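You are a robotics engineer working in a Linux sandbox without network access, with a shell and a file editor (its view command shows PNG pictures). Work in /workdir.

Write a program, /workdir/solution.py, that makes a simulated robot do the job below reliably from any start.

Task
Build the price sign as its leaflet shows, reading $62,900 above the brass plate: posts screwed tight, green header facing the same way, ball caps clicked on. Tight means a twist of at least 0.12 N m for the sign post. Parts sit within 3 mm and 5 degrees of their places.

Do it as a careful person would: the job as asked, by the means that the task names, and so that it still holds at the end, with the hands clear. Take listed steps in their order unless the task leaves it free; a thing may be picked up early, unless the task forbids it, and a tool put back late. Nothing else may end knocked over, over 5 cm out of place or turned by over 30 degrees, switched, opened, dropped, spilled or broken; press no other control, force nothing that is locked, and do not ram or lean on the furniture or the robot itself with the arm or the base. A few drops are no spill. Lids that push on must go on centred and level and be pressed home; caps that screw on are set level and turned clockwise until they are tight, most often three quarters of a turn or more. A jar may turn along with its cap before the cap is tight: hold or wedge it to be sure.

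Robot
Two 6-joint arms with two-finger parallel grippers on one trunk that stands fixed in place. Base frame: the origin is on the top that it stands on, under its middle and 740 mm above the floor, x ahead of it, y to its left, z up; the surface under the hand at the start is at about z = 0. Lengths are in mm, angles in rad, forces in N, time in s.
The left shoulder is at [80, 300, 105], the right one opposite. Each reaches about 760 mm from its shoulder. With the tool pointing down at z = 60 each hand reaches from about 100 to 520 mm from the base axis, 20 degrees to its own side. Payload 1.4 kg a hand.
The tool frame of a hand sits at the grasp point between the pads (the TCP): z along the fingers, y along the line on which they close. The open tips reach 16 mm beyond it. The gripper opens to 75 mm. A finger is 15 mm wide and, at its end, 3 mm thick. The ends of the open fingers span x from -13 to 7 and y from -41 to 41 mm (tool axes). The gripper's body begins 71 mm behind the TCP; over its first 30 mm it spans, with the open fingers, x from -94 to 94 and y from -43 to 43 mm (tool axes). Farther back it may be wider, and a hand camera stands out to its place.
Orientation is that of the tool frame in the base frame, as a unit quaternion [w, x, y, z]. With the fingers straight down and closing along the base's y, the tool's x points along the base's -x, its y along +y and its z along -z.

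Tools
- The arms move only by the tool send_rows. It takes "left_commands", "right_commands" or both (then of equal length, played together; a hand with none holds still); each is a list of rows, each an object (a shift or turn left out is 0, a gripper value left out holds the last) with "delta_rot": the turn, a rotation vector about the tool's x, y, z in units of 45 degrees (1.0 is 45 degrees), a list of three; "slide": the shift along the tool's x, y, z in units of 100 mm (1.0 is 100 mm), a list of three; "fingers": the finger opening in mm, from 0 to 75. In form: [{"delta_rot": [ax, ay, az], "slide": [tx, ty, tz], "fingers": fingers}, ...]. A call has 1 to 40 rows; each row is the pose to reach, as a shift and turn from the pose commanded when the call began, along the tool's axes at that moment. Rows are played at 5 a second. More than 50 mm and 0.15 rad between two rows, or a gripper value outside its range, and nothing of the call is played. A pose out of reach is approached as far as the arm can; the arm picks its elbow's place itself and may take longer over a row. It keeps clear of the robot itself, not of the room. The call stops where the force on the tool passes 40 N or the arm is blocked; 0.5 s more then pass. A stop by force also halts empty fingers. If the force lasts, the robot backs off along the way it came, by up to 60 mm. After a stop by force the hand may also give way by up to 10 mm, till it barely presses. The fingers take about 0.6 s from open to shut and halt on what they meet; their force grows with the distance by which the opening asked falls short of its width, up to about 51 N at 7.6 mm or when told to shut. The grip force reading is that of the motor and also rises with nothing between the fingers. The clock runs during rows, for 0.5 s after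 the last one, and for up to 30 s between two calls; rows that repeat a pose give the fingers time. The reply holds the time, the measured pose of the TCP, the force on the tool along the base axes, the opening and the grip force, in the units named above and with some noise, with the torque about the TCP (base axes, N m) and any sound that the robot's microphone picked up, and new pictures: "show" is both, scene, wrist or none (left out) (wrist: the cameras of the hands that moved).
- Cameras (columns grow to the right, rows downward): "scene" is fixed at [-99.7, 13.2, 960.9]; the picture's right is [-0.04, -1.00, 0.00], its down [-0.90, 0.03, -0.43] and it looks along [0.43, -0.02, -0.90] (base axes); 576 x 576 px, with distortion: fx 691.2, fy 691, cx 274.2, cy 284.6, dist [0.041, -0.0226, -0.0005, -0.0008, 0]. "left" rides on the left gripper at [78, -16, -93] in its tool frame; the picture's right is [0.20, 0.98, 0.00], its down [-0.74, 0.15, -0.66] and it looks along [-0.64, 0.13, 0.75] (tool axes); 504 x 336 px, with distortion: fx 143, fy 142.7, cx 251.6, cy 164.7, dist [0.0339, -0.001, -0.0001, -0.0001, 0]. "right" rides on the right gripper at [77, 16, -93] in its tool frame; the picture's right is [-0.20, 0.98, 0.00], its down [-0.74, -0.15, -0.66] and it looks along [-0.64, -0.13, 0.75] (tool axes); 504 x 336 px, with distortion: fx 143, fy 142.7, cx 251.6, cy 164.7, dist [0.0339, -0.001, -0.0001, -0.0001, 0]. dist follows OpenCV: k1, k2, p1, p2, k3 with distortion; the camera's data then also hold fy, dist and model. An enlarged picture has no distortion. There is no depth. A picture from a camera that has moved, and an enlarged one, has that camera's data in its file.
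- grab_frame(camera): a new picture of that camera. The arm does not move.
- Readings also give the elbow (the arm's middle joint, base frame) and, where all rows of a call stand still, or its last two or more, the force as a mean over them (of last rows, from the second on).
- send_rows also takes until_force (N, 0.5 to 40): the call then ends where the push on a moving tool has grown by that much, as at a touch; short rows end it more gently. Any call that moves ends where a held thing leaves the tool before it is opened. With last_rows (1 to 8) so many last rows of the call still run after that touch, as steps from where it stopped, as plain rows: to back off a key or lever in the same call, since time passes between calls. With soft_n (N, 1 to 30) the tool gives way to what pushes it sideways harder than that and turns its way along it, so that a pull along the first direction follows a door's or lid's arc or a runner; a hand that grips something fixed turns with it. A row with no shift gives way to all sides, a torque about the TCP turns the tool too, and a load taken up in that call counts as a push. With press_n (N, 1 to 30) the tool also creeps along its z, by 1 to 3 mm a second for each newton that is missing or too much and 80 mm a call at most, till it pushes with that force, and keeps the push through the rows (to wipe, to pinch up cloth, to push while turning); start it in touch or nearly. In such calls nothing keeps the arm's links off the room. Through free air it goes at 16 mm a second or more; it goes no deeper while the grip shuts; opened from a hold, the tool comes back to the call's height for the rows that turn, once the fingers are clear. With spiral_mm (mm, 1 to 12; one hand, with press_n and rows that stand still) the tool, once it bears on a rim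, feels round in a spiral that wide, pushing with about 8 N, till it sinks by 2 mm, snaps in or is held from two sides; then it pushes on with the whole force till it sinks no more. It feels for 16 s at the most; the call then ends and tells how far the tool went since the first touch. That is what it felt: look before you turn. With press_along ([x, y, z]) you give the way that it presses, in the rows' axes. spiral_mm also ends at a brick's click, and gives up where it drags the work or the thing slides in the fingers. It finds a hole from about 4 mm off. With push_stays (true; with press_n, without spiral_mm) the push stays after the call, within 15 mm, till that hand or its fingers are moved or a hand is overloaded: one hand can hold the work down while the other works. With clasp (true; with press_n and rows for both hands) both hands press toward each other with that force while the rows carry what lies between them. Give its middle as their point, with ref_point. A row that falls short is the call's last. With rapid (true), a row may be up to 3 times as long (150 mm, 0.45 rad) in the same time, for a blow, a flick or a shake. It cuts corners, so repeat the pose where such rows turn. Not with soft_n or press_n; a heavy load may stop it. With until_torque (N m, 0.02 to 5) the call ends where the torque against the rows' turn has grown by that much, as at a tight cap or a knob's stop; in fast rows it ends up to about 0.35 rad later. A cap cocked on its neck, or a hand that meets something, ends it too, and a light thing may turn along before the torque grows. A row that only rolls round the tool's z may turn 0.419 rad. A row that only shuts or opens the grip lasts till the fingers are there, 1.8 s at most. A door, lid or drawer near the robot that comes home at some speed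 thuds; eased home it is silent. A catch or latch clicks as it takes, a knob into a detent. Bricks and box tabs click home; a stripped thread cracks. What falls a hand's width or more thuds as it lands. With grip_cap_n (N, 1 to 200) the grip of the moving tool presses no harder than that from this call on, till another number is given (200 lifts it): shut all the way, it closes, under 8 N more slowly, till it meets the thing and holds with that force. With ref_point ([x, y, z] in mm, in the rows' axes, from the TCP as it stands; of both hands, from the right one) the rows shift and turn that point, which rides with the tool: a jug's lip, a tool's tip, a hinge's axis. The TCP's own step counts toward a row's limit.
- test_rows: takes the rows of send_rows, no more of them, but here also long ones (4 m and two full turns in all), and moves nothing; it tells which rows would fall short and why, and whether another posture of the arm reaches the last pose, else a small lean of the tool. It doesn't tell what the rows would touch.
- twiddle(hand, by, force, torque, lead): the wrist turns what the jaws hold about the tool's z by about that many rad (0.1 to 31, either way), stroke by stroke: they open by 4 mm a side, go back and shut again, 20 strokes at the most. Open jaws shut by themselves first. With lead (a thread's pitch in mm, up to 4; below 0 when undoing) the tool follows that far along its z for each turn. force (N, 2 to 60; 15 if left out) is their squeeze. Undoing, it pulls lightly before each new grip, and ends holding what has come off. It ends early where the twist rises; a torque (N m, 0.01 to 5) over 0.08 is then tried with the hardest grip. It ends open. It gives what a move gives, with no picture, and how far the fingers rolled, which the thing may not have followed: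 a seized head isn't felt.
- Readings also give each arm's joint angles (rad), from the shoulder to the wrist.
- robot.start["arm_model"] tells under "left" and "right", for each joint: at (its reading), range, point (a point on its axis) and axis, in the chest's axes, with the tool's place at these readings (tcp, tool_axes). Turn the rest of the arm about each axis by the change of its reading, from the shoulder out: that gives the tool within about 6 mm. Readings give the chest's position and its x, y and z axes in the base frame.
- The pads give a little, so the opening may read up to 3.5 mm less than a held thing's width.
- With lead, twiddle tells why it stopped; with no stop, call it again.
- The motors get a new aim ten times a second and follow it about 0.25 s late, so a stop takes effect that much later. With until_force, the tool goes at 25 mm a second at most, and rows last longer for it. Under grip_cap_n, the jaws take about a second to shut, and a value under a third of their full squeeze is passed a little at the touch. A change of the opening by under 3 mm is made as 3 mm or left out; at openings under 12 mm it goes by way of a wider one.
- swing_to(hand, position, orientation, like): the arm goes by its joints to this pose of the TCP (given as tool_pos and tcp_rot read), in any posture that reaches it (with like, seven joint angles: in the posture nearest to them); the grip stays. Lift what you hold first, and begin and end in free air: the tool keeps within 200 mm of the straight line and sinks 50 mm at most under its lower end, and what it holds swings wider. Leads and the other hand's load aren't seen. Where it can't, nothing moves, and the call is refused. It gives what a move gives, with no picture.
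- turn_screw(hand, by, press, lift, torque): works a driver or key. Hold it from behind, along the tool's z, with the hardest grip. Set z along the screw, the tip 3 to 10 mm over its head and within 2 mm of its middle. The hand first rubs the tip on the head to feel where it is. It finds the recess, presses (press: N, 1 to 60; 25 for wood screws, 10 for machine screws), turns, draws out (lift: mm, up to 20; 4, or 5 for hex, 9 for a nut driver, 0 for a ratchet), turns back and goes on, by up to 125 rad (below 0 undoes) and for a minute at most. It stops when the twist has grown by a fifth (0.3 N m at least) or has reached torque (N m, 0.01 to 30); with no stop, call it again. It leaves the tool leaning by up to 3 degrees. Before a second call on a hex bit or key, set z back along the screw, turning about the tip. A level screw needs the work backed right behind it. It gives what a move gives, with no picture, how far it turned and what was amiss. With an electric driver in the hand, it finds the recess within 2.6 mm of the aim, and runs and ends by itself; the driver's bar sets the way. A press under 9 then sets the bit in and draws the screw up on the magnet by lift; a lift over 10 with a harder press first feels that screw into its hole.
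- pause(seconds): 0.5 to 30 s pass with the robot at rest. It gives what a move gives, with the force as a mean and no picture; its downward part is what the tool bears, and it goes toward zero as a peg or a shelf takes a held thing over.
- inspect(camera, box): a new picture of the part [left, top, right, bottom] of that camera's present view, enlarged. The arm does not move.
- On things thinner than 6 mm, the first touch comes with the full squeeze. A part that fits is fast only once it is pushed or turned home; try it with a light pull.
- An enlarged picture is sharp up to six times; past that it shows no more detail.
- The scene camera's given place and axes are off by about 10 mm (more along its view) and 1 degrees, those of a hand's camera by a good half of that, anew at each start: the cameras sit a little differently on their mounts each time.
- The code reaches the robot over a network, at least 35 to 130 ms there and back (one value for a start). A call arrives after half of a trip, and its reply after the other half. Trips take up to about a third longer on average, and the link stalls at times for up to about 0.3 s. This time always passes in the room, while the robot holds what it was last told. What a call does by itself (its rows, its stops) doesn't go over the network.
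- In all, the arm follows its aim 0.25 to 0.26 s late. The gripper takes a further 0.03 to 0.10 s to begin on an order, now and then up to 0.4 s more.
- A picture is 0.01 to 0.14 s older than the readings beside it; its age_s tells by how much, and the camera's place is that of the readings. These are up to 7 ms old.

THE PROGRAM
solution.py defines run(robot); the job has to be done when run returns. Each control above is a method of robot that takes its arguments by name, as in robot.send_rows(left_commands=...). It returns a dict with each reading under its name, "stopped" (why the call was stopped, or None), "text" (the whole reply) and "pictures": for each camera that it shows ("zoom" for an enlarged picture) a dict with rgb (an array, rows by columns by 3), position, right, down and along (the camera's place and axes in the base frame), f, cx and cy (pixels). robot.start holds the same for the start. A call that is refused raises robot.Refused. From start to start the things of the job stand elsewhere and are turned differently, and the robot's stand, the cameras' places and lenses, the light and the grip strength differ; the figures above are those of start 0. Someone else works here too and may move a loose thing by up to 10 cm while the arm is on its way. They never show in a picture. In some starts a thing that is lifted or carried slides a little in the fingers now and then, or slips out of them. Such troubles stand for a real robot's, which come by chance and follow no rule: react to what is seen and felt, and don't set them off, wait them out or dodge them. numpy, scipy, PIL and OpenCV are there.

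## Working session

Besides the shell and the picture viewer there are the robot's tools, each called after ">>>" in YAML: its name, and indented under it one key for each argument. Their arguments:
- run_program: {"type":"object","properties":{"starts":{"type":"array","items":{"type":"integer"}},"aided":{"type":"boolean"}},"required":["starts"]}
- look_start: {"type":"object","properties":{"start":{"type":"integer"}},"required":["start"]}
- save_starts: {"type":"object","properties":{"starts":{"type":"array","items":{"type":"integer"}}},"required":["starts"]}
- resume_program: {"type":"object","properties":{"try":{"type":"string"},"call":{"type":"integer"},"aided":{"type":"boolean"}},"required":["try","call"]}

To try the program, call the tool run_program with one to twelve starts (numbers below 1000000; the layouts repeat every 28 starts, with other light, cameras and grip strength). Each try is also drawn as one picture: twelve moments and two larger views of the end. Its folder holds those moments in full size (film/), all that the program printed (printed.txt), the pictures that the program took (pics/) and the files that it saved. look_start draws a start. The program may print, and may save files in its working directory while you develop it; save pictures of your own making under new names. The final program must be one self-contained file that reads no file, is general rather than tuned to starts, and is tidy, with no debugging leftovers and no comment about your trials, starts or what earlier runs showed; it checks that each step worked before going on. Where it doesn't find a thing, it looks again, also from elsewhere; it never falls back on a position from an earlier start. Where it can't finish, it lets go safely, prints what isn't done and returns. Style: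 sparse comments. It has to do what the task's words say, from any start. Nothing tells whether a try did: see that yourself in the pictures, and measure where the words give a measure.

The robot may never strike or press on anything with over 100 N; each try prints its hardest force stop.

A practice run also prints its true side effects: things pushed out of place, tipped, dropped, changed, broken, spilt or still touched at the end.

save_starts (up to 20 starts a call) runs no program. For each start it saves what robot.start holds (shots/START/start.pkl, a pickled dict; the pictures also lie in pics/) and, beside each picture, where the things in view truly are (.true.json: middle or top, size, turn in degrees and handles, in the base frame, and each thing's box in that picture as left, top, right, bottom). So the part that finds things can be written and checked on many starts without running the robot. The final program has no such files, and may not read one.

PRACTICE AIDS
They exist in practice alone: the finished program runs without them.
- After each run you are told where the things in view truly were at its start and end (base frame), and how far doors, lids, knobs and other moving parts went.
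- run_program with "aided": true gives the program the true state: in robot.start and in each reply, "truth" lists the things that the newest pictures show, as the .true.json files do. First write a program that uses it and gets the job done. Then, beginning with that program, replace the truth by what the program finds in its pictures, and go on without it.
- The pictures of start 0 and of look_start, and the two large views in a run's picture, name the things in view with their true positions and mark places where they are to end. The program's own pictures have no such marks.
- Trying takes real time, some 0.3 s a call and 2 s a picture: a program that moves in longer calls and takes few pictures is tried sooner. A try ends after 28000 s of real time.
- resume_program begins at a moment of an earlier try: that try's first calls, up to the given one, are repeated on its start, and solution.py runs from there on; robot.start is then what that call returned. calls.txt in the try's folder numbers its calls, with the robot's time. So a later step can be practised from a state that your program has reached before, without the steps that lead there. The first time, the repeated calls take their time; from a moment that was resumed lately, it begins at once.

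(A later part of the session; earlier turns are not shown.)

```bash
cd /workdir && cat src/i_job.py
```

```text
# ---------------------------------------------------------------- looking and handling

TAPS = 20


class Landing:
    """The way of a held thing down to its site."""

    def __init__(self, arm, site, spin):
        self.arm, self.thing, self.site, self.spin = arm, arm.held, site, spin

    def seat(self):
        return self.site.anchor.pose @ self.site.rel @ self.spin

    def tool(self, x=0., y=0., z=0., yaw=0.):
        """The tool's pose that holds the thing so far off its seat."""
        return shift(x, y, z) @ self.seat() @ turn(Z, yaw) @ inv(self.thing.rel)

    def offset(self):
        return np.r_[(self.thing.pose - self.seat())[:3, 3], yaw_of(inv(self.seat()) @ self.thing.pose)]

    def descend(self, force, x=0., y=0., yaw=0., depth=4):
        """Go down till the thing bears with that force; returns how high above its seat it stays."""
        self.arm.move(self.tool(x, y, -depth, yaw), step=2.5, until_force=force)
        return self.height()

    def tap(self, x, y, yaw):
        """Lift the thing a little and set it down softly elsewhere; returns how far it sank."""
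        level = self.offset()[2]
        self.arm.send([self.arm.row_to(self.tool(x, y, level + z, yaw)) for z in (6, 6, 6, 6, 3, 0.5, -2, -4)], bearing=True)
        return level - self.height()

    def height(self):
        if self.arm.lost_hold():
            raise Trouble(f"the {self.thing.name} slipped from the fingers")
        log("  left", (self.offset() * [1, 1, 1, 57.3]).round(2), (self.arm.pose[:3, :3].T @ np.r_[self.offset()[:2], 0]).round(1))  #dbg
        return self.offset()[2]

    def strayed(self):
        return norm(self.offset()[:2]) > 5

    def feel(self, slack, dice):
        """Tap on the likeliest places of the opening in turn, till the thing is down to slack above its seat."""
        lever = self.thing.shape.pts[:, 0].max()
        guesses = dice.normal(size=(800, 3)) * [1.5, 1.5, 0 if self.thing.kind.round else 0.8]
        odds, near = np.ones(len(guesses)), np.exp(-cdist(guesses, guesses, "sqeuclidean") / 1.5)
        for _ in range(TAPS):
            odds *= 1 - 0.85 * np.exp(-((guesses - self.offset()[[0, 1, 3]] * [1, 1, lever]) ** 2).sum(1) / 1.3)
            if self.tap(*guesses[(near @ odds).argmax()] / [1, 1, lever]) > 2.2:
                if self.strayed():
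                    break
                if self.descend(6, *self.offset()[[0, 1, 3]]) <= slack:
                    return True
        return False


class Hands:
    """Looking, picking up and setting down."""

    def __init__(self, robot):
        self.bench = Bench(robot)
        self.planner = Planner(self.bench)

    def travel(self, arm, goal, fingers=None, margin=22, **options):
        if np.isnan(goal).any():
            raise Trouble(f"the place is out of the {arm.name} arm's reach")
        path = self.planner.route(arm, goal, max(arm.gap, fingers or 0), margin)
        reply = arm.follow(path, fingers=fingers, **options)
        if reply["stopped"]:
            raise Trouble(f"the {arm.name} arm was stopped: {reply['stopped']}")
        return reply

    def go(self, arm, T, step=12, **options):
        reply = arm.move(T, step, **options)
        log("  err", (arm.pose - T)[:3, 3].round(2), (rotvec(inv(T) @ arm.pose) / DEG).round(2))  #dbg
        if reply["stopped"]:
            raise Trouble(f"the {arm.name} hand was stopped: {reply['stopped']}")
        if fell_short(reply) and norm((arm.pose - T)[:3, 3]) > 3:
            arm.barred.append(arm.inverse(T))
            raise Trouble(f"the {arm.name} arm fell short")

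    def park(self, arm):
        if np.abs(arm.q - arm.rest).max() > 0.15:
            self.travel(arm, arm.rest)

    def wake(self):
        """Find each hand camera's place from its view of the fingers, and clear the scene camera's view."""
        for arm in self.bench.arms:
            self.look_at_fingers(arm)
            arm.follow([arm.q, self.planner.raised(arm, arm.q, 45), self.planner.raised(arm, arm.q, 130), arm.rest])

    def look_at_fingers(self, arm):
        fingers = list(arm.fingers.values())
        self.bench.observe([self.bench.zoom(arm.camera, np.vstack([f.points() for f in fingers]), border=1.4)], fingers)

    def look(self, arm, things, pts=None, reply=None):
        """Update things with the hand's camera, in a zoom on pts or in the whole view; tells which are amiss."""
        bench = self.bench
        pic = bench.shoot(arm.camera, reply) if pts is None else bench.zoom(arm.camera, pts, most=3)
        shares = bench.check([pic], things, bench.landmarks(pts is None))
        return pic, [thing for thing in things if shares.get(thing, 1) < SEEN]

    def view(self, arm, things, pts, facing, but=()):
        """Go to where the hand's camera sees points from the side that they face, and take a close picture."""
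        self.park(self.bench.other(arm))
        q = self.planner.vantage(arm, pts, facing, but=[*things, *but])
        if q is None:
            return None
        self.look(arm, [], reply=self.travel(arm, q, 55, margin=40, show="wrist"))
        return self.look(arm, things, pts)[0]

    def calibrate(self, arm):
        """Learn how an arm truly stands beside its readings, from overhead views of the plinth and the rack."""
        bench, wanted = self.bench, 3
        self.park(bench.other(arm))
        arm.doubt(0.5)
        for thing, near in zip([bench.plinth, bench.rack] * 3, (280, 230, 170, 300, 220, 250)):
            q = self.planner.vantage(arm, thing.points(), near=near, margin=60, but=bench.things)
            if q is None:
                continue
            pic = bench.shoot(arm.camera, self.travel(arm, q, margin=50, show="wrist"))
            before = bench.belief.state()
            if bench.observe([pic], bench.landmarks(True)).get(thing, 0) < 0.6:
                bench.belief.restore(before)
            elif not (wanted := wanted - 1):
                return

    def arms_for(self, pts):
        return sorted(self.bench.arms, key=lambda arm: norm(arm.chain.points[0] - pts.mean(0)))

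    def survey(self):
        """Bring the places of all things up to date: from the scene camera, and from the hands where that fails."""
        bench = self.bench
        for arm in bench.arms:
            self.park(arm)
        pic = bench.shoot(bench.scene)
        bench.forget_moved(pic)
        bench.search(pic)
        snap([pic], bench.located(), bench)  #dbg
        for y, x in itertools.product((330, 110, -110, -330), (160, 400)):
            if all(thing.located for thing in bench.things[1:]):
                return
            pts = np.array([x, y, 20.]) + 70 * np.array([X, Y, -X, -Y])
            arm = self.arms_for(pts)[0]
            self.park(bench.other(arm))
            q = self.planner.vantage(arm, pts, near=200, margin=90, but=bench.things)
            if q is not None:
                bench.search(self.look(arm, [], reply=self.travel(arm, q, margin=90, show="wrist"))[0])

    def read(self, things):
        """Read the faces of things that stand or lie together, from either side."""
        bench = self.bench
        for side, rank in itertools.product((1, -1), (0, 1)):
            things = [thing for thing in things if thing.located and thing.sign is None]
            if not things:
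                return
            pts = np.vstack([apply(thing.pose, [(x, 0, z) for x in (-21, 21) for z in (14, 66)]) for thing in things])
            arm, facing = self.arms_for(pts)[rank], -side * things[0].pose[:3, 1]
            if facing[2] > -0.5 and not arm.held and (pic := self.view(arm, things, pts, facing, bench.tiles)):
                for thing in things:
                    bench.read(pic, thing)
                self.look_at_fingers(arm)

    def find_plate(self):
        """Make the plinth's front the side that bears the brass plate."""
        bench, plinth = self.bench, self.bench.plinth

        def plate():
            return apply(plinth.pose, [(x, -36, z) for x in (-50, 50) for z in (10, 24)])

        if bench.shows_plate(bench.zoom(bench.scene, plate())):
            return
        plain = []
        for side in ("far", "near"):
            plinth.redefine(turn(Z, np.pi))
            views = (self.view(arm, [plinth], plate(), -plinth.pose[:3, 1]) for arm in self.arms_for(plate()))
            if pic := next(filter(None, views), None):
                if bench.shows_plate(pic):
                    return
                plain.append(side)
        if len(plain) != 1:
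            raise Trouble("the brass plate was not found")
        if plain == ["near"]:
            plinth.redefine(turn(Z, np.pi))

    def surround(self, thing, arm, k, hold):
        """Bring the open fingers round a thing."""
        grasp = thing.kind.grasps[k]
        log("PICK", thing.name, thing.sign, arm.name, k, thing.pose[:3, 3].round(1))  #dbg

        def goal():
            return thing.pose @ hold.spin @ grasp.pose

        reply = self.travel(arm, arm.inverse(self.planner.above(arm, goal(), thing)), grasp.width + OPENING, show="wrist")
        if thing.parent is self.bench.belief:
            thing.loosen(on_table(1, 30 / thing.shape.radius))
        amiss = self.look(arm, [thing], reply=reply)[1]
        self.go(arm, self.planner.above(arm, goal(), thing))
        if self.look(arm, [thing], thing.points())[1] and amiss:
            thing.seen = False
            raise Trouble(f"the {thing.name} is not where it was")
        self.go(arm, goal(), 8, until_force=15)
        self.look(arm, [thing], thing.points())
        self.go(arm, goal())

    def close_on(self, thing, arm, k, force=200):
        width = thing.kind.grasps[k].width
        arm.grip(0, grip_cap_n=force)
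        if not width - 4.5 < arm.gap < width + 2:
            arm.grip(width + OPENING)
            raise Trouble(f"the fingers did not close on the {thing.name}")

    def leave(self, thing, arm):
        """Open the fingers, lift the hand and look back at a thing."""
        arm.grip(arm.gap + OPENING)
        arm.move(self.planner.above(arm, arm.pose, thing), 12)
        thing.seen = not self.look(arm, [thing], thing.points())[1]

    def pick(self, thing, arm, k, hold):
        grasp = thing.kind.grasps[k]
        self.surround(thing, arm, k, hold)
        self.close_on(thing, arm, k)
        rel = squeezed(inv(arm.pose) @ thing.pose @ hold.spin, grasp) @ inv(hold.spin)
        thing.attach(arm, rel, ROLLING / 3 if thing.kind is CAP else GRIPPED, grasp.back * Z)
        arm.held, thing.grasp, thing.site, start = thing, k, None, arm.pose
        self.go(arm, shift(*hold.out[0]) @ start, 8)
        if hold.out[1][:2].any():
            self.go(arm, shift(*hold.out[1]) @ start)
        if thing.kind is CAP:
            self.look(arm, [thing], thing.points())

    def put(self, arm, site, hold, fit):
        bench, thing, landing = self.bench, arm.held, Landing(arm, site, hold.spin)
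        log("PUT", thing.name, arm.name, landing.seat()[:3, 3].round(1))  #dbg
        watched = [thing] + [site.anchor] * (site.anchor is not bench.belief)

        def look():
            return self.look(arm, watched, np.r_[thing.points(), apply(landing.seat(), thing.shape.pts)])[1]

        reply = self.travel(arm, arm.inverse(landing.tool(*hold.out[1])), show="wrist")
        amiss = self.look(arm, watched, reply=reply)[1]
        self.go(arm, landing.tool(*hold.out[1]))
        if hold.out[1][:2].any():
            self.go(arm, landing.tool(*hold.out[0]))
        if site.anchor in look() and site.anchor in amiss:
            raise Trouble(f"the {site.anchor.name} is not where it was")
        for _ in range(3):
            for height in (8, 3.5):
                self.go(arm, landing.tool(z=site.entry + height), hold=1)
                look()
            seated = fit(landing)
            if site.anchor is not bench.belief:
                site.anchor.loosen(on_table(1, 0.3))
            if seated:
                look()
                if not site.entry or landing.height() < site.entry - 2 and not landing.strayed():
                    break
            self.go(arm, shift(z=site.entry + 10 - landing.height()) @ arm.pose, 6)
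            thing.loosen(bench.freedom(thing) / 2)
            look()
        else:
            raise Trouble(f"the {thing.name} would not go into its place")
        log("  rel", untwist(inv(landing.seat()) @ thing.pose).round(2))  #dbg
        seat = shift(z=max(0, landing.height() - 1) * (site.anchor is not bench.belief)) @ site.rel @ hold.spin
        thing.attach(site.anchor, seat, on_table(1.5, 2) if site.anchor is bench.belief else IN_SLOT + doubts(0, 0, 1, 0, 0, 0))
        arm.held, thing.site = None, site
        self.leave(thing, arm)

    def lower(self, landing, slack=6.5):
        """Lower the held thing, feeling for the opening if it stops short; tells whether it went down."""
        if landing.descend(6) > slack and landing.site.entry and not landing.feel(slack, self.planner.dice):
            return False
        return landing.descend(8, *landing.offset()[[0, 1, 3]]) < slack + 3

    def attainable(self, arm, tools):
        """Ask the robot about tool poses, and bar those that it cannot take."""
        blocked = [q for q in arm.inverse(np.array(tools)) if not arm.reaches(q)]
        arm.barred += blocked
        log("BARRED" if blocked else "", blocked)  #dbg
        return not blocked

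    def bring(self, thing, site, fit):
        """Take a thing to a site, setting it down and taking it anew on the way where the arm needs that."""
        bench, planner = self.bench, self.planner
        trusted = thing.parent not in bench.arms
        for _ in range(20):
            if held := thing.parent in bench.arms:
                starts = {(thing.parent, thing.grasp): 0}
                plan = planner.onward(thing, site, starts, trusted) or planner.onward(thing, site, starts)
            else:
                holds = planner.holds(thing, thing.pose, 0 if thing.parent is bench.belief else 12, askew=True)
                plan, trusted = planner.onward(thing, site, prices(holds)), True
            if plan is None:
                break
            _, (arm, k), stop, hold = plan
            self.park(bench.other(arm))
            tool = inv(thing.rel) if held else thing.kind.grasps[k].pose
            places = [stop.anchor.pose @ stop.rel @ hold.spin] + ([] if held else [thing.pose @ holds[arm, k].spin])
            if not self.attainable(arm, [place @ tool for place in places]):
                continue
            if not held:
                self.pick(thing, arm, k, holds[arm, k])
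                continue
            self.put(arm, stop, hold, fit if stop is site else self.lower)
            if stop is site:
                return
        raise Trouble(f"no way was found to bring the {thing.name} to its place")

    def return_to(self, thing):
        """Bring the fingers round a part that is in its place; returns the arm and the grasp."""
        holds = self.planner.holds(thing, thing.pose, 0, thing.site.grasps, askew=True)
        for (arm, k), hold in sorted(holds.items(), key=lambda item: item[1].cost):
            self.park(self.bench.other(arm))
            if self.attainable(arm, [thing.pose @ hold.spin @ thing.kind.grasps[k].pose]):
                self.surround(thing, arm, k, hold)
                return arm, k
        raise Trouble(f"the {thing.name} is out of reach")

    def back_off(self):
        """Note what has left the fingers and lift the hands clear."""
        for arm in self.bench.arms:
            if arm.lost_hold():
                log("DROPPED", arm.held.name)  #dbg
                arm.held.lose()
                arm.held = None
            if arm.pose[2, 3] < 150:
                arm.follow([arm.q, self.planner.raised(arm, arm.q, 35)])

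    def let_go(self, arm):
        """Set down what a hand holds on a free place or, failing that, right below the hand."""
        thing = arm.held
        with contextlib.suppress(Trouble):
            if plan := self.planner.aside(thing, {(arm, thing.grasp): 0}):
                self.put(arm, *plan[1:], self.lower)
        if arm.held:
            for _ in range(5):
                height = thing.points()[:, 2].min()
                if height < 0 or arm.move(shift(z=-min(height + 4, 80)) @ arm.pose, 4, until_force=6)["stopped"]:
                    break
            thing.attach(self.bench.belief, thing.pose, on_table(3, 5))
            arm.held = None
            self.leave(thing, arm)


def squeezed(rel, grasp):
    """A part's pose in the tool once the pads have centred it and laid it along themselves."""
    wanted = inv(grasp.pose)
    off = untwist(rel @ inv(wanted))
    return twist(off * [1, 0, 1, 0, 1, 0]) @ wanted


# ---------------------------------------------------------------- the job

TWIST, PUSH = 0.2, 26

Step = namedtuple("Step", "name parts sign site fit fasten", defaults=[None])


class Job(Hands):
    def __init__(self, robot):
        super().__init__(robot)
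        self.steps, self.done, self.front_known = list(self.leaflet()), {}, False

    def leaflet(self):
        """The steps in the leaflet's order."""
        bench, plinth = self.bench, self.bench.plinth
        ends, shoulder = (("left", -STUD_X), ("right", STUD_X)), POST_FOOT + POST_SHOULDER
        for k, sign in enumerate(PRICE):
            yield Step(f"tile {k + 1}", bench.tiles, sign, Site(plinth, plinth_slot(k), PLINTH_TOP - SLOT_FLOOR), self.lower)
        for name, x in ends:
            yield Step(f"{name} post", bench.posts, None, Site(plinth, shift(x, 0, POST_FOOT), 11.5, [0]), self.start_thread, self.tighten)
        yield Step("header", [bench.header], HEADING, Site(plinth, shift(z=shoulder), 24), self.lower)
        for name, x in ends:
            yield Step(f"{name} cap", bench.caps, None, Site(plinth, shift(x, 0, shoulder + BAR), 12), self.push_on, self.click)

    def roll_range(self, arm, gap, sense):
        """How far the hand can roll one way without meeting anything."""
        angles = sense * np.arange(0.12, 4.2, 0.12)
        q = arm.inverse(np.array([arm.pose @ turn(Z, angle) for angle in angles]))
        free = (arm.margin(q) > 0.05) & (self.planner.room(arm, q, gap, self.bench.posts, slack=SLACK) > 0)
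        return arm.rollable(angles[:np.argmin(np.r_[free, False])])

    def spin_on(self, arm):
        """A quick stroke with a light grip, which slips before the thread can suffer."""
        arm.grip(0, grip_cap_n=12)
        before = arm.read_q[5]  #dbg
        arm.roll(self.roll_range(arm, 20, 1), 0.3, until_torque=0.1)
        log("  SPIN", round(arm.read_q[5] - before, 2))  #dbg

    def meets_torque(self, arm):
        """A short, slow stroke with the grip as it is; tells whether the twist rose."""
        before = arm.read_q[5]  #dbg
        stopped = arm.roll(min(0.5, self.roll_range(arm, 20, 1)), 0.04, until_torque=TWIST)["stopped"]
        log("  STROKE", round(arm.read_q[5] - before, 2), bool(stopped), round(yaw_of(self.bench.plinth.pose) / DEG, 1))  #dbg
        return "torque" in (stopped or "")

    def start_thread(self, landing):
        seated = self.lower(landing, slack=8.5)
        if seated:
            self.spin_on(landing.arm)
        return seated

    def tighten(self, post):
        """Turn a post stroke by stroke until two slow strokes with the hardest grip meet the torque."""
        site, plinth = post.site, self.bench.plinth
        post.attach(plinth, site.rel @ shift(z=3), SCREWED * [1, 1, 3, 1, 1, 1])
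        arm, k = self.return_to(post)
        for _ in range(24):
            arm.roll(self.roll_range(arm, 32, -1), 0.38, fingers=32)
            plinth.loosen(on_table(1, 0.3))
            post.loosen(doubts(0, 0, 1.5, 0, 0, 0))
            self.look(arm, [post], np.r_[post.points(), apply(post.pose, 45 * np.array([X, Y, -X, -Y]))])
            axis = plinth.pose @ site.rel @ shift(z=70) @ DOWN
            self.go(arm, axis @ turn(Z, yaw_of(inv(axis) @ arm.pose)), hold=1)
            self.close_on(post, arm, k)
            log("  POSTZ", (post.rel - site.rel)[2, 3].round(2))  #dbg
            if self.meets_torque(arm) and self.meets_torque(arm):
                break
            self.spin_on(arm)
            arm.grip(32)
        else:
            raise Trouble("the post did not get tight")
        plinth.loosen(on_table(1, 0.5))
        self.leave(post, arm)

    def push_on(self, landing):
        landing.arm.heard = ""
        if landing.descend(6) > 10 and not landing.feel(10, self.planner.dice):
            return False
        height = landing.descend(PUSH, *landing.offset()[[0, 1, 3]], depth=25)
        return "snap" in landing.arm.heard or height < 8

    def click(self, cap):
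        """Press a cap home with a fresh, straight grip, unless it was heard to snap on."""
        for attempt in range(3):
            if any("snap" in arm.heard for arm in self.bench.arms):
                break
            if attempt == 2:
                raise Trouble("the cap did not click")
            arm, k = self.return_to(cap)
            self.close_on(cap, arm, k)
            arm.move(shift(z=-30) @ arm.pose, step=2, until_force=PUSH + 5)
            cap.loosen(doubts(0, 0, 3, 0, 0, 0))
            self.bench.plinth.loosen(on_table(1, 0.3))
            self.leave(cap, arm)
        for arm in self.bench.arms:
            arm.heard = ""

    def make_room(self, cap):
        """Move a cap aside early if the growing sign would shut it in."""
        planner = self.planner

        def costs():
            return prices(planner.holds(cap, cap.pose, 0, askew=True))

        now = costs()
        planner.foreseen = [(step.parts[0].shape, step.site.anchor.pose @ step.site.rel) for step in self.steps[:-2]]
        shut_in = now and min(costs().values(), default=np.inf) > min(now.values()) + 4
        site = min((step.site for step in self.steps[-2:]), key=lambda site: norm((site.anchor.pose @ site.rel - cap.pose)[:3, 3]))
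        plan = shut_in and planner.onward(cap, site, now, direct=False)
        planner.foreseen = []
        if plan:
            self.bring(cap, plan[2], self.lower)

    def choose(self, step):
        free = [part for part in step.parts if part.located and part.sign == step.sign and part not in self.done.values()]
        if not free:
            raise Trouble("the part was not found")
        place = (step.site.anchor.pose @ step.site.rel)[:3, 3]
        return min(free, key=lambda part: (part.parent not in self.bench.arms, norm(part.pose[:3, 3] - place)))

    def perform(self, step):
        part = self.choose(step)
        if part.site is not step.site:
            self.bring(part, step.site, step.fit)
        if step.fasten:
            step.fasten(part)
        log("  FINAL", untwist(inv(step.site.rel) @ part.rel).round(2))  #dbg
        self.confirm(part)
        self.done[step.name] = part

    def confirm(self, part):
        """Check that a part sits in its place; one that was missed there is first looked for from elsewhere."""
        pts = apply(part.pose, part.shape.centre + part.shape.radius / 4 * np.array([X, -X, Z, -Z]))
        for arm in self.arms_for(pts):
            if not part.seen:
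                log("  MISSED", part.name)  #dbg
                part.loosen(doubts(0.5, 0.5, 3, 1, 1, 1))
                pic = self.view(arm, [], pts, Z, self.bench.things)
                part.seen = pic and not self.look(arm, [part], part.points())[1]
        if not part.seen:
            part.lose()
            raise Trouble(f"the {part.name} is not in its place")
        if (part.rel - part.site.rel)[2, 3] > 5:
            part.site = None
            raise Trouble(f"the {part.name} is not fully home")

    def review(self):
        """With the hands clear, look over all that is built."""
        bench = self.bench
        for arm in bench.arms:
            self.park(arm)
        parts = list(self.done.values())
        shares = bench.check([bench.zoom(bench.scene, np.vstack([part.points() for part in parts]))], [bench.plinth], parts)
        for name, part in list(self.done.items()):
            part.seen = shares.get(part, 1) > SEEN
            del self.done[name]
            self.confirm(part)
            self.done[name] = part

    def prepare(self):
        """Find the things, and learn what is still unknown about their faces."""
        bench = self.bench
        self.survey()
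        if not (bench.plinth.located and bench.rack.located):
            raise Trouble("the plinth and the rack were not both found")
        for arm in bench.arms:
            self.calibrate(arm)
        if not self.front_known:
            self.find_plate()
            self.front_known = True
        for left in (True, False):
            self.read([tile for tile in bench.tiles if tile.parent is bench.rack and (tile.rel[0, 3] < 0) == left])
        for thing in (*bench.tiles, bench.header):
            if thing.parent is bench.belief:
                self.read([thing])
        log("SIGNS", [tile.sign for tile in bench.tiles], bench.header.sign)  #dbg
        for cap in bench.caps:
            if cap.parent is bench.belief and not self.done:
                self.make_room(cap)

    def undone(self):
        return [step for step in self.steps if step.name not in self.done]

    def build(self):
        """Work through the steps; after a setback, look at everything anew and go on."""
        setbacks = Counter()
        self.wake()
        while True:
            try:
                self.back_off()
                self.prepare()
                for step in self.undone():
                    log("STEP", step.name)  #dbg
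                    self.perform(step)
                return self.review()
            except (Trouble, self.bench.robot.Refused) as trouble:
                log("TROUBLE", trouble)  #dbg
                print(f"Setback with {len(self.done)} steps done: {trouble}")
                setbacks[len(self.done)] += 1
                if setbacks[len(self.done)] == 6:
                    return

    def finish(self):
        """Leave the hands empty and clear."""
        self.back_off()
        for arm in self.bench.arms:
            if arm.held:
                self.let_go(arm)
            with contextlib.suppress(Trouble):
                self.park(arm)


def run(robot):
    robot = Recorder(robot)  #dbg
    job = Job(robot)
    for stage in (job.build, job.finish):
        try:
            stage()
        except Exception as error:
            traceback.print_exc()  #dbg
            print(f"Broke off: {error!r}")
    undone = [step.name for step in job.undone()]
    print("Not done: " + ", ".join(undone) if undone else "The sign is built.")
```

```bash
cd /workdir && cat src/a_geom.py src/b_vision.py
```

```text
import contextlib
import itertools
import re
from collections import Counter, namedtuple

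import cv2
import numpy as np
from scipy.linalg import block_diag
from scipy.spatial import ConvexHull
from scipy.spatial.distance import cdist
from scipy.spatial.transform import Rotation

# ---------------------------------------------------------------- geometry

X, Y, Z = np.eye(3)
DEG = np.pi / 180
inv = np.linalg.inv
norm = np.linalg.norm


def unit(v):
    return v / np.maximum(norm(v, axis=-1, keepdims=True), 1e-12)


def rot(v):
    return cv2.Rodrigues(np.asarray(v, float))[0]


def rotvec(R):
    return Rotation.from_matrix(R[:3, :3]).as_rotvec()


def upright(R):
    u, _, v = np.linalg.svd(R)
    return u @ v


def skew(v):
    return np.array([[0, -v[2], v[1]], [v[2], 0, -v[0]], [-v[1], v[0], 0]])


def pose(R=np.eye(3), p=(0, 0, 0)):
    T = np.eye(4)
    T[:3, :3], T[:3, 3] = R, p
    return T


def shift(x=0., y=0., z=0.):
    return pose(p=(x, y, z))


def turn(axis, angle):
    return pose(rot(axis * angle))


def flat(x, y, yaw, z=0.):
    return pose(rot(Z * yaw), (x, y, z))


def twist(v):
    return pose(rot(v[3:6]), v[:3])


def untwist(T):
    return np.r_[T[:3, 3], rotvec(T)]


def adjoint(T):
    R = T[:3, :3]
    return np.block([[R, skew(T[:3, 3]) @ R], [np.zeros((3, 3)), R]])


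def apply(T, pts):
    return np.asarray(pts) @ T[:3, :3].T + T[:3, 3]


def yaw_of(T):
    return np.arctan2(T[1, 0], T[0, 0])


def angle_between(a, b):
    return np.arccos(np.clip(unit(a) @ unit(b), -1, 1))


def blend(A, B, t):
    return pose(A[:3, :3] @ rot(t * rotvec(inv(A) @ B)), (1 - t) * A[:3, 3] + t * B[:3, 3])


class Solid:
    """A convex body with its faces and edges."""

    def __init__(self, pts):
        self.pts = pts = np.asarray(pts, float)
        hull = ConvexHull(pts)
        self.planes = hull.equations[np.unique(hull.equations.round(4) + 0., axis=0, return_index=True)[1]]
        edges = []
        for i, (corners, others) in enumerate(zip(hull.simplices, hull.neighbors)):
            for k, j in enumerate(others):
                n, m = hull.equations[i, :3], hull.equations[j, :3]
                if i < j and n @ m < 0.99999:
                    edges.append([*pts[np.delete(corners, k)], n, m])
        self.edges = np.array(edges)
        crate = np.c_[np.r_[np.eye(3), -np.eye(3)], np.r_[-pts.max(0), pts.min(0)]]
        self.bounds = crate if len(self.planes) > 10 else np.unique(np.r_[crate, self.planes].round(4) + 0., axis=0)

    def outline(self, eye, step):
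        """Points on the silhouette seen from eye, with their tangents and outward directions."""
        a, b, n, m = self.edges.transpose(1, 0, 2)
        rim = (((eye - a) * n).sum(1) > 0) != (((eye - a) * m).sum(1) > 0)
        return sample_edges(a[rim], b[rim], (n + m)[rim], step)

    def hides(self, eye, pts, reach=0.995):
        """Whether the sight line from eye to each point passes through this body."""
        height = self.planes[:, :3] @ eye + self.planes[:, 3]
        rate = (pts - eye) @ self.planes[:, :3].T
        rate[np.abs(rate) < 1e-9] = 1e-9
        t = -height / rate
        enter = np.where(rate < 0, t, 0).max(1)
        return enter < np.minimum(np.where(rate > 0, t, np.inf).min(1), reach)

    def distance(self, pts):
        """A lower bound on the distance of points from this body."""
        return np.max(self.bounds[:, :3] @ pts.T + self.bounds[:, 3:], 0)


def sample_edges(a, b, outward, step):
    count = np.maximum(1, np.round(norm(b - a, axis=1) / step)).astype(int)
    k = np.repeat(np.arange(len(a)), count)
    t = (np.arange(len(k)) - np.repeat(np.cumsum(count) - count, count) + 0.5) / count[k]
    return a[k] + t[:, None] * (b - a)[k], unit(b - a)[k], unit(outward)[k]


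def box(x, y, z):
    return Solid(list(itertools.product(x, y, z)))


def lathe(*profile, sides=24, x=0.):
    a = np.arange(sides) * 2 * np.pi / sides
    return Solid([(x + r * np.cos(t), r * np.sin(t), z) for r, z in profile for t in a])


def passes_near(eye, pts, centres, radii):
    """Whether the sight line from eye to each point meets one of the balls."""
    length = norm(pts - eye, axis=1)[:, None]
    ahead = (pts - eye) @ (centres - eye).T / length
    nearest = np.clip(ahead, 0, length)
    return (((centres - eye) ** 2).sum(1) - 2 * nearest * ahead + nearest ** 2 < np.square(radii)).any(1)


class Shape:
    """Convex solids of given materials; rims are the edges of openings in upward faces."""

    def __init__(self, *solids, rims=()):
        self.solids, self.rims = solids, np.array(rims, float).reshape(-1, 3, 3)
        self.material = solids[0][1]
        self.pts = np.vstack([solid.pts for solid, _ in solids])
        self.centre = (self.pts.min(0) + self.pts.max(0)) / 2
        self.radius = norm(self.pts - self.centre, axis=1).max()
        skin = np.vstack([self.pts] + [sample_edges(s.edges[:, 0], s.edges[:, 1], s.edges[:, 2], 8)[0] for s, _ in solids])
        self.skin = skin[np.unique((skin / 13).round(), axis=0, return_index=True)[1]]

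    def hides(self, eye, pts, reach=0.995):
        hidden = passes_near(eye, pts, self.centre[None], self.radius)
        if hidden.any():
            hidden[hidden] = np.any([solid.hides(eye, pts[hidden], reach) for solid, _ in self.solids], 0)
        return hidden

    def distance(self, pts):
        return np.min([solid.distance(pts) for solid, _ in self.solids], 0)

    def contours(self, eye, step):
        """For each material: visible points of the outline, their tangents and their outward directions."""
        for solid, material in self.solids:
            p, tangent, out = solid.outline(eye, step)
            side = np.cross(tangent, unit(p - eye))
            side = unit(side * np.sign((side * out).sum(1))[:, None])
            keep = np.ones(len(p), bool)
            for other, stuff in self.solids:
                if other is not solid:
                    keep &= ~other.hides(eye, p + 0.6 * side, np.inf if stuff == material else 0.999)
            yield material, p[keep], tangent[keep], side[keep]
        if len(self.rims) and eye[2] > self.rims[0, 0, 2]:
            p, tangent, out = sample_edges(*self.rims.transpose(1, 0, 2), step)
            keep = ~self.hides(eye, p + 0.3 * Z)
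            yield "rim", p[keep], tangent[keep], out[keep]


# ---------------------------------------------------------------- pictures

def chroma(rgb):
    level = np.log(rgb + 4.)
    return level[..., 0] - level[..., 1], level[..., 1] - level[..., 2]


def ramp(x, low, high):
    return np.clip((x - low) / (high - low), 0, 1)


def table_colour(rgb):
    """The colour of the commonest chroma among the pixels of middling brightness."""
    rgb = cv2.blur(rgb.astype(np.float32), (5, 5))
    level = rgb.mean(-1)
    rgb = rgb[(level > 0.55 * np.percentile(level, 80)) & (level < 235)]
    uv = np.stack(chroma(rgb), 1)
    near = np.ones(len(uv), bool)
    for radius in (0.12, 0.08, 0.05):
        off = norm(uv - np.median(uv[near], 0), axis=1)
        near = off <= max(radius, off.min())
    u, v = np.median(uv[near], 0)
    return (np.median(rgb[near, 1]) + 4) * np.exp([u, 0, -v]) - 4


def likeness(material, rgb, table):
    """How well colours fit a material, from 0 to 1, judged against the colour of the grey table."""
    u, v = (a - b for a, b in zip(chroma(rgb), chroma(table)))
    level = rgb.mean(-1)
    if material == "red":
        return ramp(u - 0.7 * np.maximum(v, 0), 0.06, 0.20)
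    if material == "green":
        return ramp(0.5 * np.minimum(v, 0.15) - u, 0.11, 0.24)
    if material == "brass":
        return ramp(v - 0.3 * np.maximum(u - 0.3, 0), 0.11, 0.28)
    if material == "bright brass":
        return ramp(v, 0.40, 0.65)
    if material == "plate":
        return ramp(v, 0.28, 0.50) * (1 - likeness("red", rgb, table))
    if material == "wood":
        return ramp(v, 0.08, 0.20) * ramp(u, 0.0, 0.08) * ramp(v - 0.7 * u, -0.05, 0.03)
    if material == "dark":
        return ramp(-level, -115, -80) * ramp(-np.abs(u), -0.25, -0.15) * ramp(-v, -0.2, -0.08)
    grey = ramp(-np.abs(u), -0.22, -0.12) * ramp(-v, -0.24, -0.12)
    return grey * (ramp(level / table.mean(), 1.15, 1.35) if material == "paper" else ramp(level, 35, 60))


def camera_pose(shot):
    return pose(upright(np.array([shot["right"], shot["down"], shot["along"]], float).T), shot["position"])


class Picture:
    """A shot with its lens; its pose follows what is believed about the camera that took it."""

    def __init__(self, shot, camera):
        self.rgb = cv2.GaussianBlur(shot["rgb"].astype(np.float32), (0, 0), 0.7)
        self.camera = camera
        if camera.arm:
            camera.arm.stand(camera_pose(shot) @ inv(camera.mount))
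        self.f = np.array([shot["f"], shot.get("fy", shot["f"])])
        self.c = np.array([shot["cx"], shot["cy"]]) - 0.5
        self.k = np.array(shot.get("dist", np.zeros(5)), float)
        self.size = np.array(self.rgb.shape[1::-1])

    @property
    def pose(self):
        return self.camera.pose

    def distort(self, xy):
        k, x, y = self.k, xy[..., 0], xy[..., 1]
        r = np.minimum(x * x + y * y, 6.)
        s = 1 + r * (k[0] + r * (k[1] + r * k[4]))
        return np.stack([x * s + 2 * k[2] * x * y + k[3] * (r + 2 * x * x),
                         y * s + 2 * k[3] * x * y + k[2] * (r + 2 * y * y)], -1)

    def project(self, pts):
        """Pixels of points given in the camera's frame."""
        return self.distort(pts[..., :2] / np.maximum(pts[..., 2:], 1.)) * self.f + self.c

    def pixels(self, pts):
        return self.project(apply(inv(self.pose), pts))

    def on_plane(self, px, z):
        """Where the sight lines of pixels meet the level z."""
        seen = (np.asarray(px, float) - self.c) / self.f
        xy = seen.copy()
        for _ in range(8):
            xy += 0.9 * (seen - self.distort(xy))
        C = self.pose
        ray = np.concatenate([xy, np.ones_like(xy[..., :1])], -1) @ C[:3, :3].T
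        return C[:3, 3] + ray * (z - C[2, 3]) / np.minimum(ray[..., 2:], -1e-3)

    def inside(self, px, margin=2):
        return ((px >= margin) & (px < self.size - 1 - margin)).all(-1)

    def colours(self, px):
        px = px.astype(np.float32)
        return cv2.remap(self.rgb, px[..., 0], px[..., 1], cv2.INTER_LINEAR, borderMode=cv2.BORDER_REPLICATE)

    def likeness(self, material, rgb=None):
        return likeness(material, self.rgb if rgb is None else rgb, self.camera.table)

    def face(self, T, x, y, z, least=0.12):
        """The colours, over ranges of x and z, on a part of the plane y of a thing at T; None unless it faces the camera."""
        across, up = np.meshgrid(np.arange(*x), np.arange(*z))
        pts = apply(T, np.stack([across, np.full(up.shape, y), up], -1))
        px = self.pixels(pts)
        facing = unit(self.pose[:3, 3] - pts.mean((0, 1))) @ -T[:3, 1]
        return self.colours(px) if facing > least and self.inside(px).all() else None

    def silhouette(self, shape, T, border=0):
        """A mask of the shape at T and the pixel of the mask's corner; None if it is far out of view."""
        local = inv(self.pose) @ T
        hulls = [self.project(apply(local, solid.pts)) for solid, _ in shape.solids]
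        low, high = np.floor(np.vstack(hulls).min(0)) - border, np.ceil(np.vstack(hulls).max(0)) + border
        if (high - low > 3 * self.size).any() or apply(local, shape.pts)[:, 2].min() < 10:
            return None
        mask = np.zeros((high - low + 1).astype(int)[::-1], np.uint8)
        for px in hulls:
            cv2.fillConvexPoly(mask, cv2.convexHull(((px - low) * 16).round().astype(np.int32)), 1, shift=4)
        return mask, low.astype(int)

    def mask(self, shape, T):
        outline = self.silhouette(shape, T)
        if outline is None:
            return np.zeros(self.size[::-1], bool)
        return window(outline[0], -outline[1], self.size) > 0


def read_glyph(face):
    """The sign that fits a tile's face (x from -21, z from 14) best, and how well it fits."""
    def strokes(image):
        return cv2.GaussianBlur(image, (0, 0), 1.2) - cv2.GaussianBlur(image, (0, 0), 6)

    level = face.mean(-1)
    ink = strokes(1 - level / cv2.morphologyEx(level, cv2.MORPH_CLOSE, np.ones((9, 9))))
    fits = {}
    for sign, lines in GLYPHS.items():
        drawn = np.zeros((46, 36), np.float32)
        cv2.polylines(drawn, [np.int32(line).reshape(-1, 2) - np.int32([-18, 17]) for line in lines], False, 1, 2)
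        fits[sign] = cv2.matchTemplate(ink, strokes(drawn), cv2.TM_CCOEFF_NORMED).max()
    log("   glyph", sorted(((round(float(v), 2), k) for k, v in fits.items()), reverse=True)[:3])  #dbg
    return max(fits.items(), key=lambda item: item[1])


def end_taper(face):
    """By how many mm a light tile, shown at four pixels to the mm, is narrower at its first end than at its last."""
    if face is None:
        return 0
    level = face.mean(-1)
    widths = ramp(level / np.median(level[40:-40, 40:-40]), 0.8, 0.9).sum(1) / 4
    rows = np.flatnonzero(widths > 32)
    return widths[rows[-8:-2]].mean() - widths[rows[2:8]].mean() if len(rows) > 200 else 0


def window(image, corner, size):
    """A part of an image, filled with zeros where it reaches beyond it."""
    move = np.array([[1., 0, -corner[0]], [0, 1, -corner[1]]])
    return cv2.warpAffine(image, move, (int(size[0]), int(size[1])), flags=cv2.INTER_NEAREST)


def best_overlap(pic, votes, shape, T, play):
    """Slide a shape over the table, by play mm at most, to where it covers the most votes.

    Returns their sum, the share of the silhouette that this makes, and the new pose.
    """
    outline = pic.silhouette(shape, T)
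    if outline is None:
        return 0, 0, T
    mask, corner = outline
    centre = apply(T, shape.centre)
    reach = int(np.clip(play * pic.f[0] / norm(centre - pic.pose[:3, 3]), 2, 200))
    area = window(votes, corner - reach, np.array(mask.shape[::-1]) + 2 * reach)
    _, gain, _, spot = cv2.minMaxLoc(cv2.matchTemplate(area, mask.astype(np.float32), cv2.TM_CCORR))
    moved = pic.on_plane(pic.pixels(centre) + spot - reach, centre[2])
    return gain, gain / mask.sum(), shift(*(moved - centre)) @ T


def patches(pic, votes, least):
    """The middles of the connected patches of positive votes that show at least so many mm² of table."""
    mask = cv2.morphologyEx((votes > 0).astype(np.uint8), cv2.MORPH_CLOSE, np.ones((3, 3)))
    _, _, stats, middles = cv2.connectedComponentsWithStats(mask)
    stats, middles = stats[1:], middles[1:]
    scale = norm(pic.on_plane(middles, 20) - pic.pose[:3, 3], axis=1) / pic.f[0]
    area = stats[:, cv2.CC_STAT_AREA] * scale ** 2
    return [middles[k] for k in np.argsort(-area) if area[k] > least and stats[k, cv2.CC_STAT_AREA] > 8]


def best_pose(pic, votes, kind, middle):
    """The resting pose of a kind of thing that best explains the votes round a pixel, as best_overlap gives it."""
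    shape, trials = kind.shape, []
    for rest, yaws in kind.rests:
        centre = apply(rest, shape.centre)
        spot = pic.on_plane(middle, centre[2])
        for yaw in yaws:
            T = flat(*spot[:2], yaw) @ shift(-centre[0], -centre[1]) @ rest
            trials.append(best_overlap(pic, votes, shape, T, 0.7 * shape.radius + 10))
    T = max(trials, key=lambda trial: trial[0])[2]
    about = shift(*apply(T, shape.centre))
    return max((best_overlap(pic, votes, shape, about @ turn(Z, angle) @ inv(about) @ T, 10)
                for angle in np.linspace(-1, 1, 7) * min(0.15, 10 / shape.radius)), key=lambda trial: trial[0])


def pixel_rates(pic, T, p, normal):
    """How fast the points p of a shape at T (camera frame) move along the normals under a twist of the shape."""
    q = apply(T, p)
    px = pic.project(q)
    rate = np.stack([((pic.project(q + 0.01 * axis) - px) * normal).sum(1) / 0.01 for axis in T[:3, :3].T], 1)
    return np.c_[rate, np.cross(p, rate)]


def find_edges(pic, T, shape, doubt, hidden):
    """Match the outline of a shape at T (camera frame), whose twist has the covariance doubt, to edges.

    Returns, for each match, the shape's point and tangent, the edge's pixel and normal, the pixels searched
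    and the least scatter to expect; and how many points were sought.
    """
    eye = inv(T)[:3, 3]
    width = 2 if pic.f[0] < 250 else 3
    step = np.clip(5 * norm(eye - shape.centre) / pic.f[0], shape.radius / 60, 6)
    found, sought = [np.zeros((0, 12))], 0
    for material, p, tangent, out in shape.contours(eye, step):
        q = apply(T, p)
        keep = (q[:, 2] > 15) & pic.inside(pic.project(q), 2 * width)
        if keep.any():
            keep[keep] = ~hidden(p[keep]) & ~hidden(p[keep] + 2 * out[keep] + (material == "rim") * 0.5 * Z)
        p, q, tangent, out = p[keep], q[keep], tangent[keep], out[keep]
        px = pic.project(q)
        along = unit(pic.project(q + 0.1 * tangent @ T[:3, :3].T) - px)
        normal = along[:, ::-1] * (1, -1)
        normal *= np.sign(((pic.project(q + 0.1 * out @ T[:3, :3].T) - px) * normal).sum(1))[:, None]
        rates = pixel_rates(pic, T, p, normal)
        spread = np.sqrt(((rates @ doubt) * rates).sum(1))
        scale = norm(rates[:, :3], axis=1)
        scatter = np.maximum(0.5, 0.15 * scale)
        reach = np.minimum(3 * spread + np.maximum(3, 4 * scatter), 90)
        keep = (spread < 2 * scale) & (scale > 1) if material == "rim" else np.ones(len(p), bool)
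        if not keep.any():
            continue
        p, tangent, px, along, normal, reach, scatter = (a[keep] for a in (p, tangent, px, along, normal, reach, scatter))
        where, seen = strongest_edges(pic, material, px, along, normal, reach, width)
        found.append(np.c_[p, tangent, px + where[:, None] * normal, normal, reach, scatter][seen])
        sought += len(p)
    return np.split(np.vstack(found), [3, 6, 8, 10, 11], axis=1), sought


def strongest_edges(pic, material, px, along, normal, reach, width):
    """How far along each normal the material ends, and whether such an edge was seen."""
    span = int(reach.max()) + 2 * width + 1
    offsets = np.arange(-span, span + 1)
    line = px[:, None] + offsets[None, :, None] * normal[:, None]
    profile = np.mean([pic.colours(line + s * along[:, None]) for s in (-1.5, 0, 1.5)], 0)
    smooth = cv2.blur(profile, (width, 1), anchor=(0, 0))
    mid = np.arange(2 * width, len(offsets) - 2 * width)
    inner, outer = smooth[:, mid - 2 * width + 1], smooth[:, mid + width]
    slope = norm(profile[:, mid + 1] - profile[:, mid - 1], axis=-1)
    if material == "rim":
        gate = ramp(np.log((inner[..., 0] + 4) / (outer[..., 0] + 4)), 0.05, 0.2)
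    elif material == "white":
        gate = pic.likeness(material, inner) * ramp(norm(inner - outer, axis=-1), 5, 15)
    elif material == "dark":
        gate = pic.likeness(material, inner) * ramp(outer.mean(-1) / (inner.mean(-1) + 4), 1.1, 1.4)
    else:
        inside, outside = (np.maximum(pic.likeness(material, rgb), (material == "red") * pic.likeness("plate", rgb))
                           for rgb in (inner, outer))
        gate = ramp(inside - outside, 0.2, 0.6)
    if material == "brass":
        brighter = pic.likeness("bright brass", inner) - pic.likeness("bright brass", outer)
        gate = np.maximum(gate, 0.6 * outside * ramp(brighter, 0.5, 0.9))
    if material == "green":
        greener = ramp(chroma(outer)[0] - chroma(inner)[0], 0.01, 0.06)
        gate = np.maximum(gate, 0.7 * greener * ramp(outer.mean(-1) / (inner.mean(-1) + 4), 1.1, 1.4))
    peak = np.zeros(slope.shape, bool)
    peak[:, 1:-1] = (slope[:, 1:-1] >= slope[:, :-2]) & (slope[:, 1:-1] > slope[:, 2:])
    far = np.abs(offsets[mid]) / reach[:, None]
    score = peak * gate * np.sqrt(slope) * (1 - 0.5 * far ** 2) * (far <= 1) * pic.inside(line[:, mid], width)
    best = np.clip(score.argmax(1), 1, len(mid) - 2)
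    a, b, c = (slope[np.arange(len(px)), best + d] for d in (-1, 0, 1))
    return offsets[mid][best] + 0.5 * (a - c) / np.minimum(a - 2 * b + c, -1e-6), score.max(1) > 1.2
```

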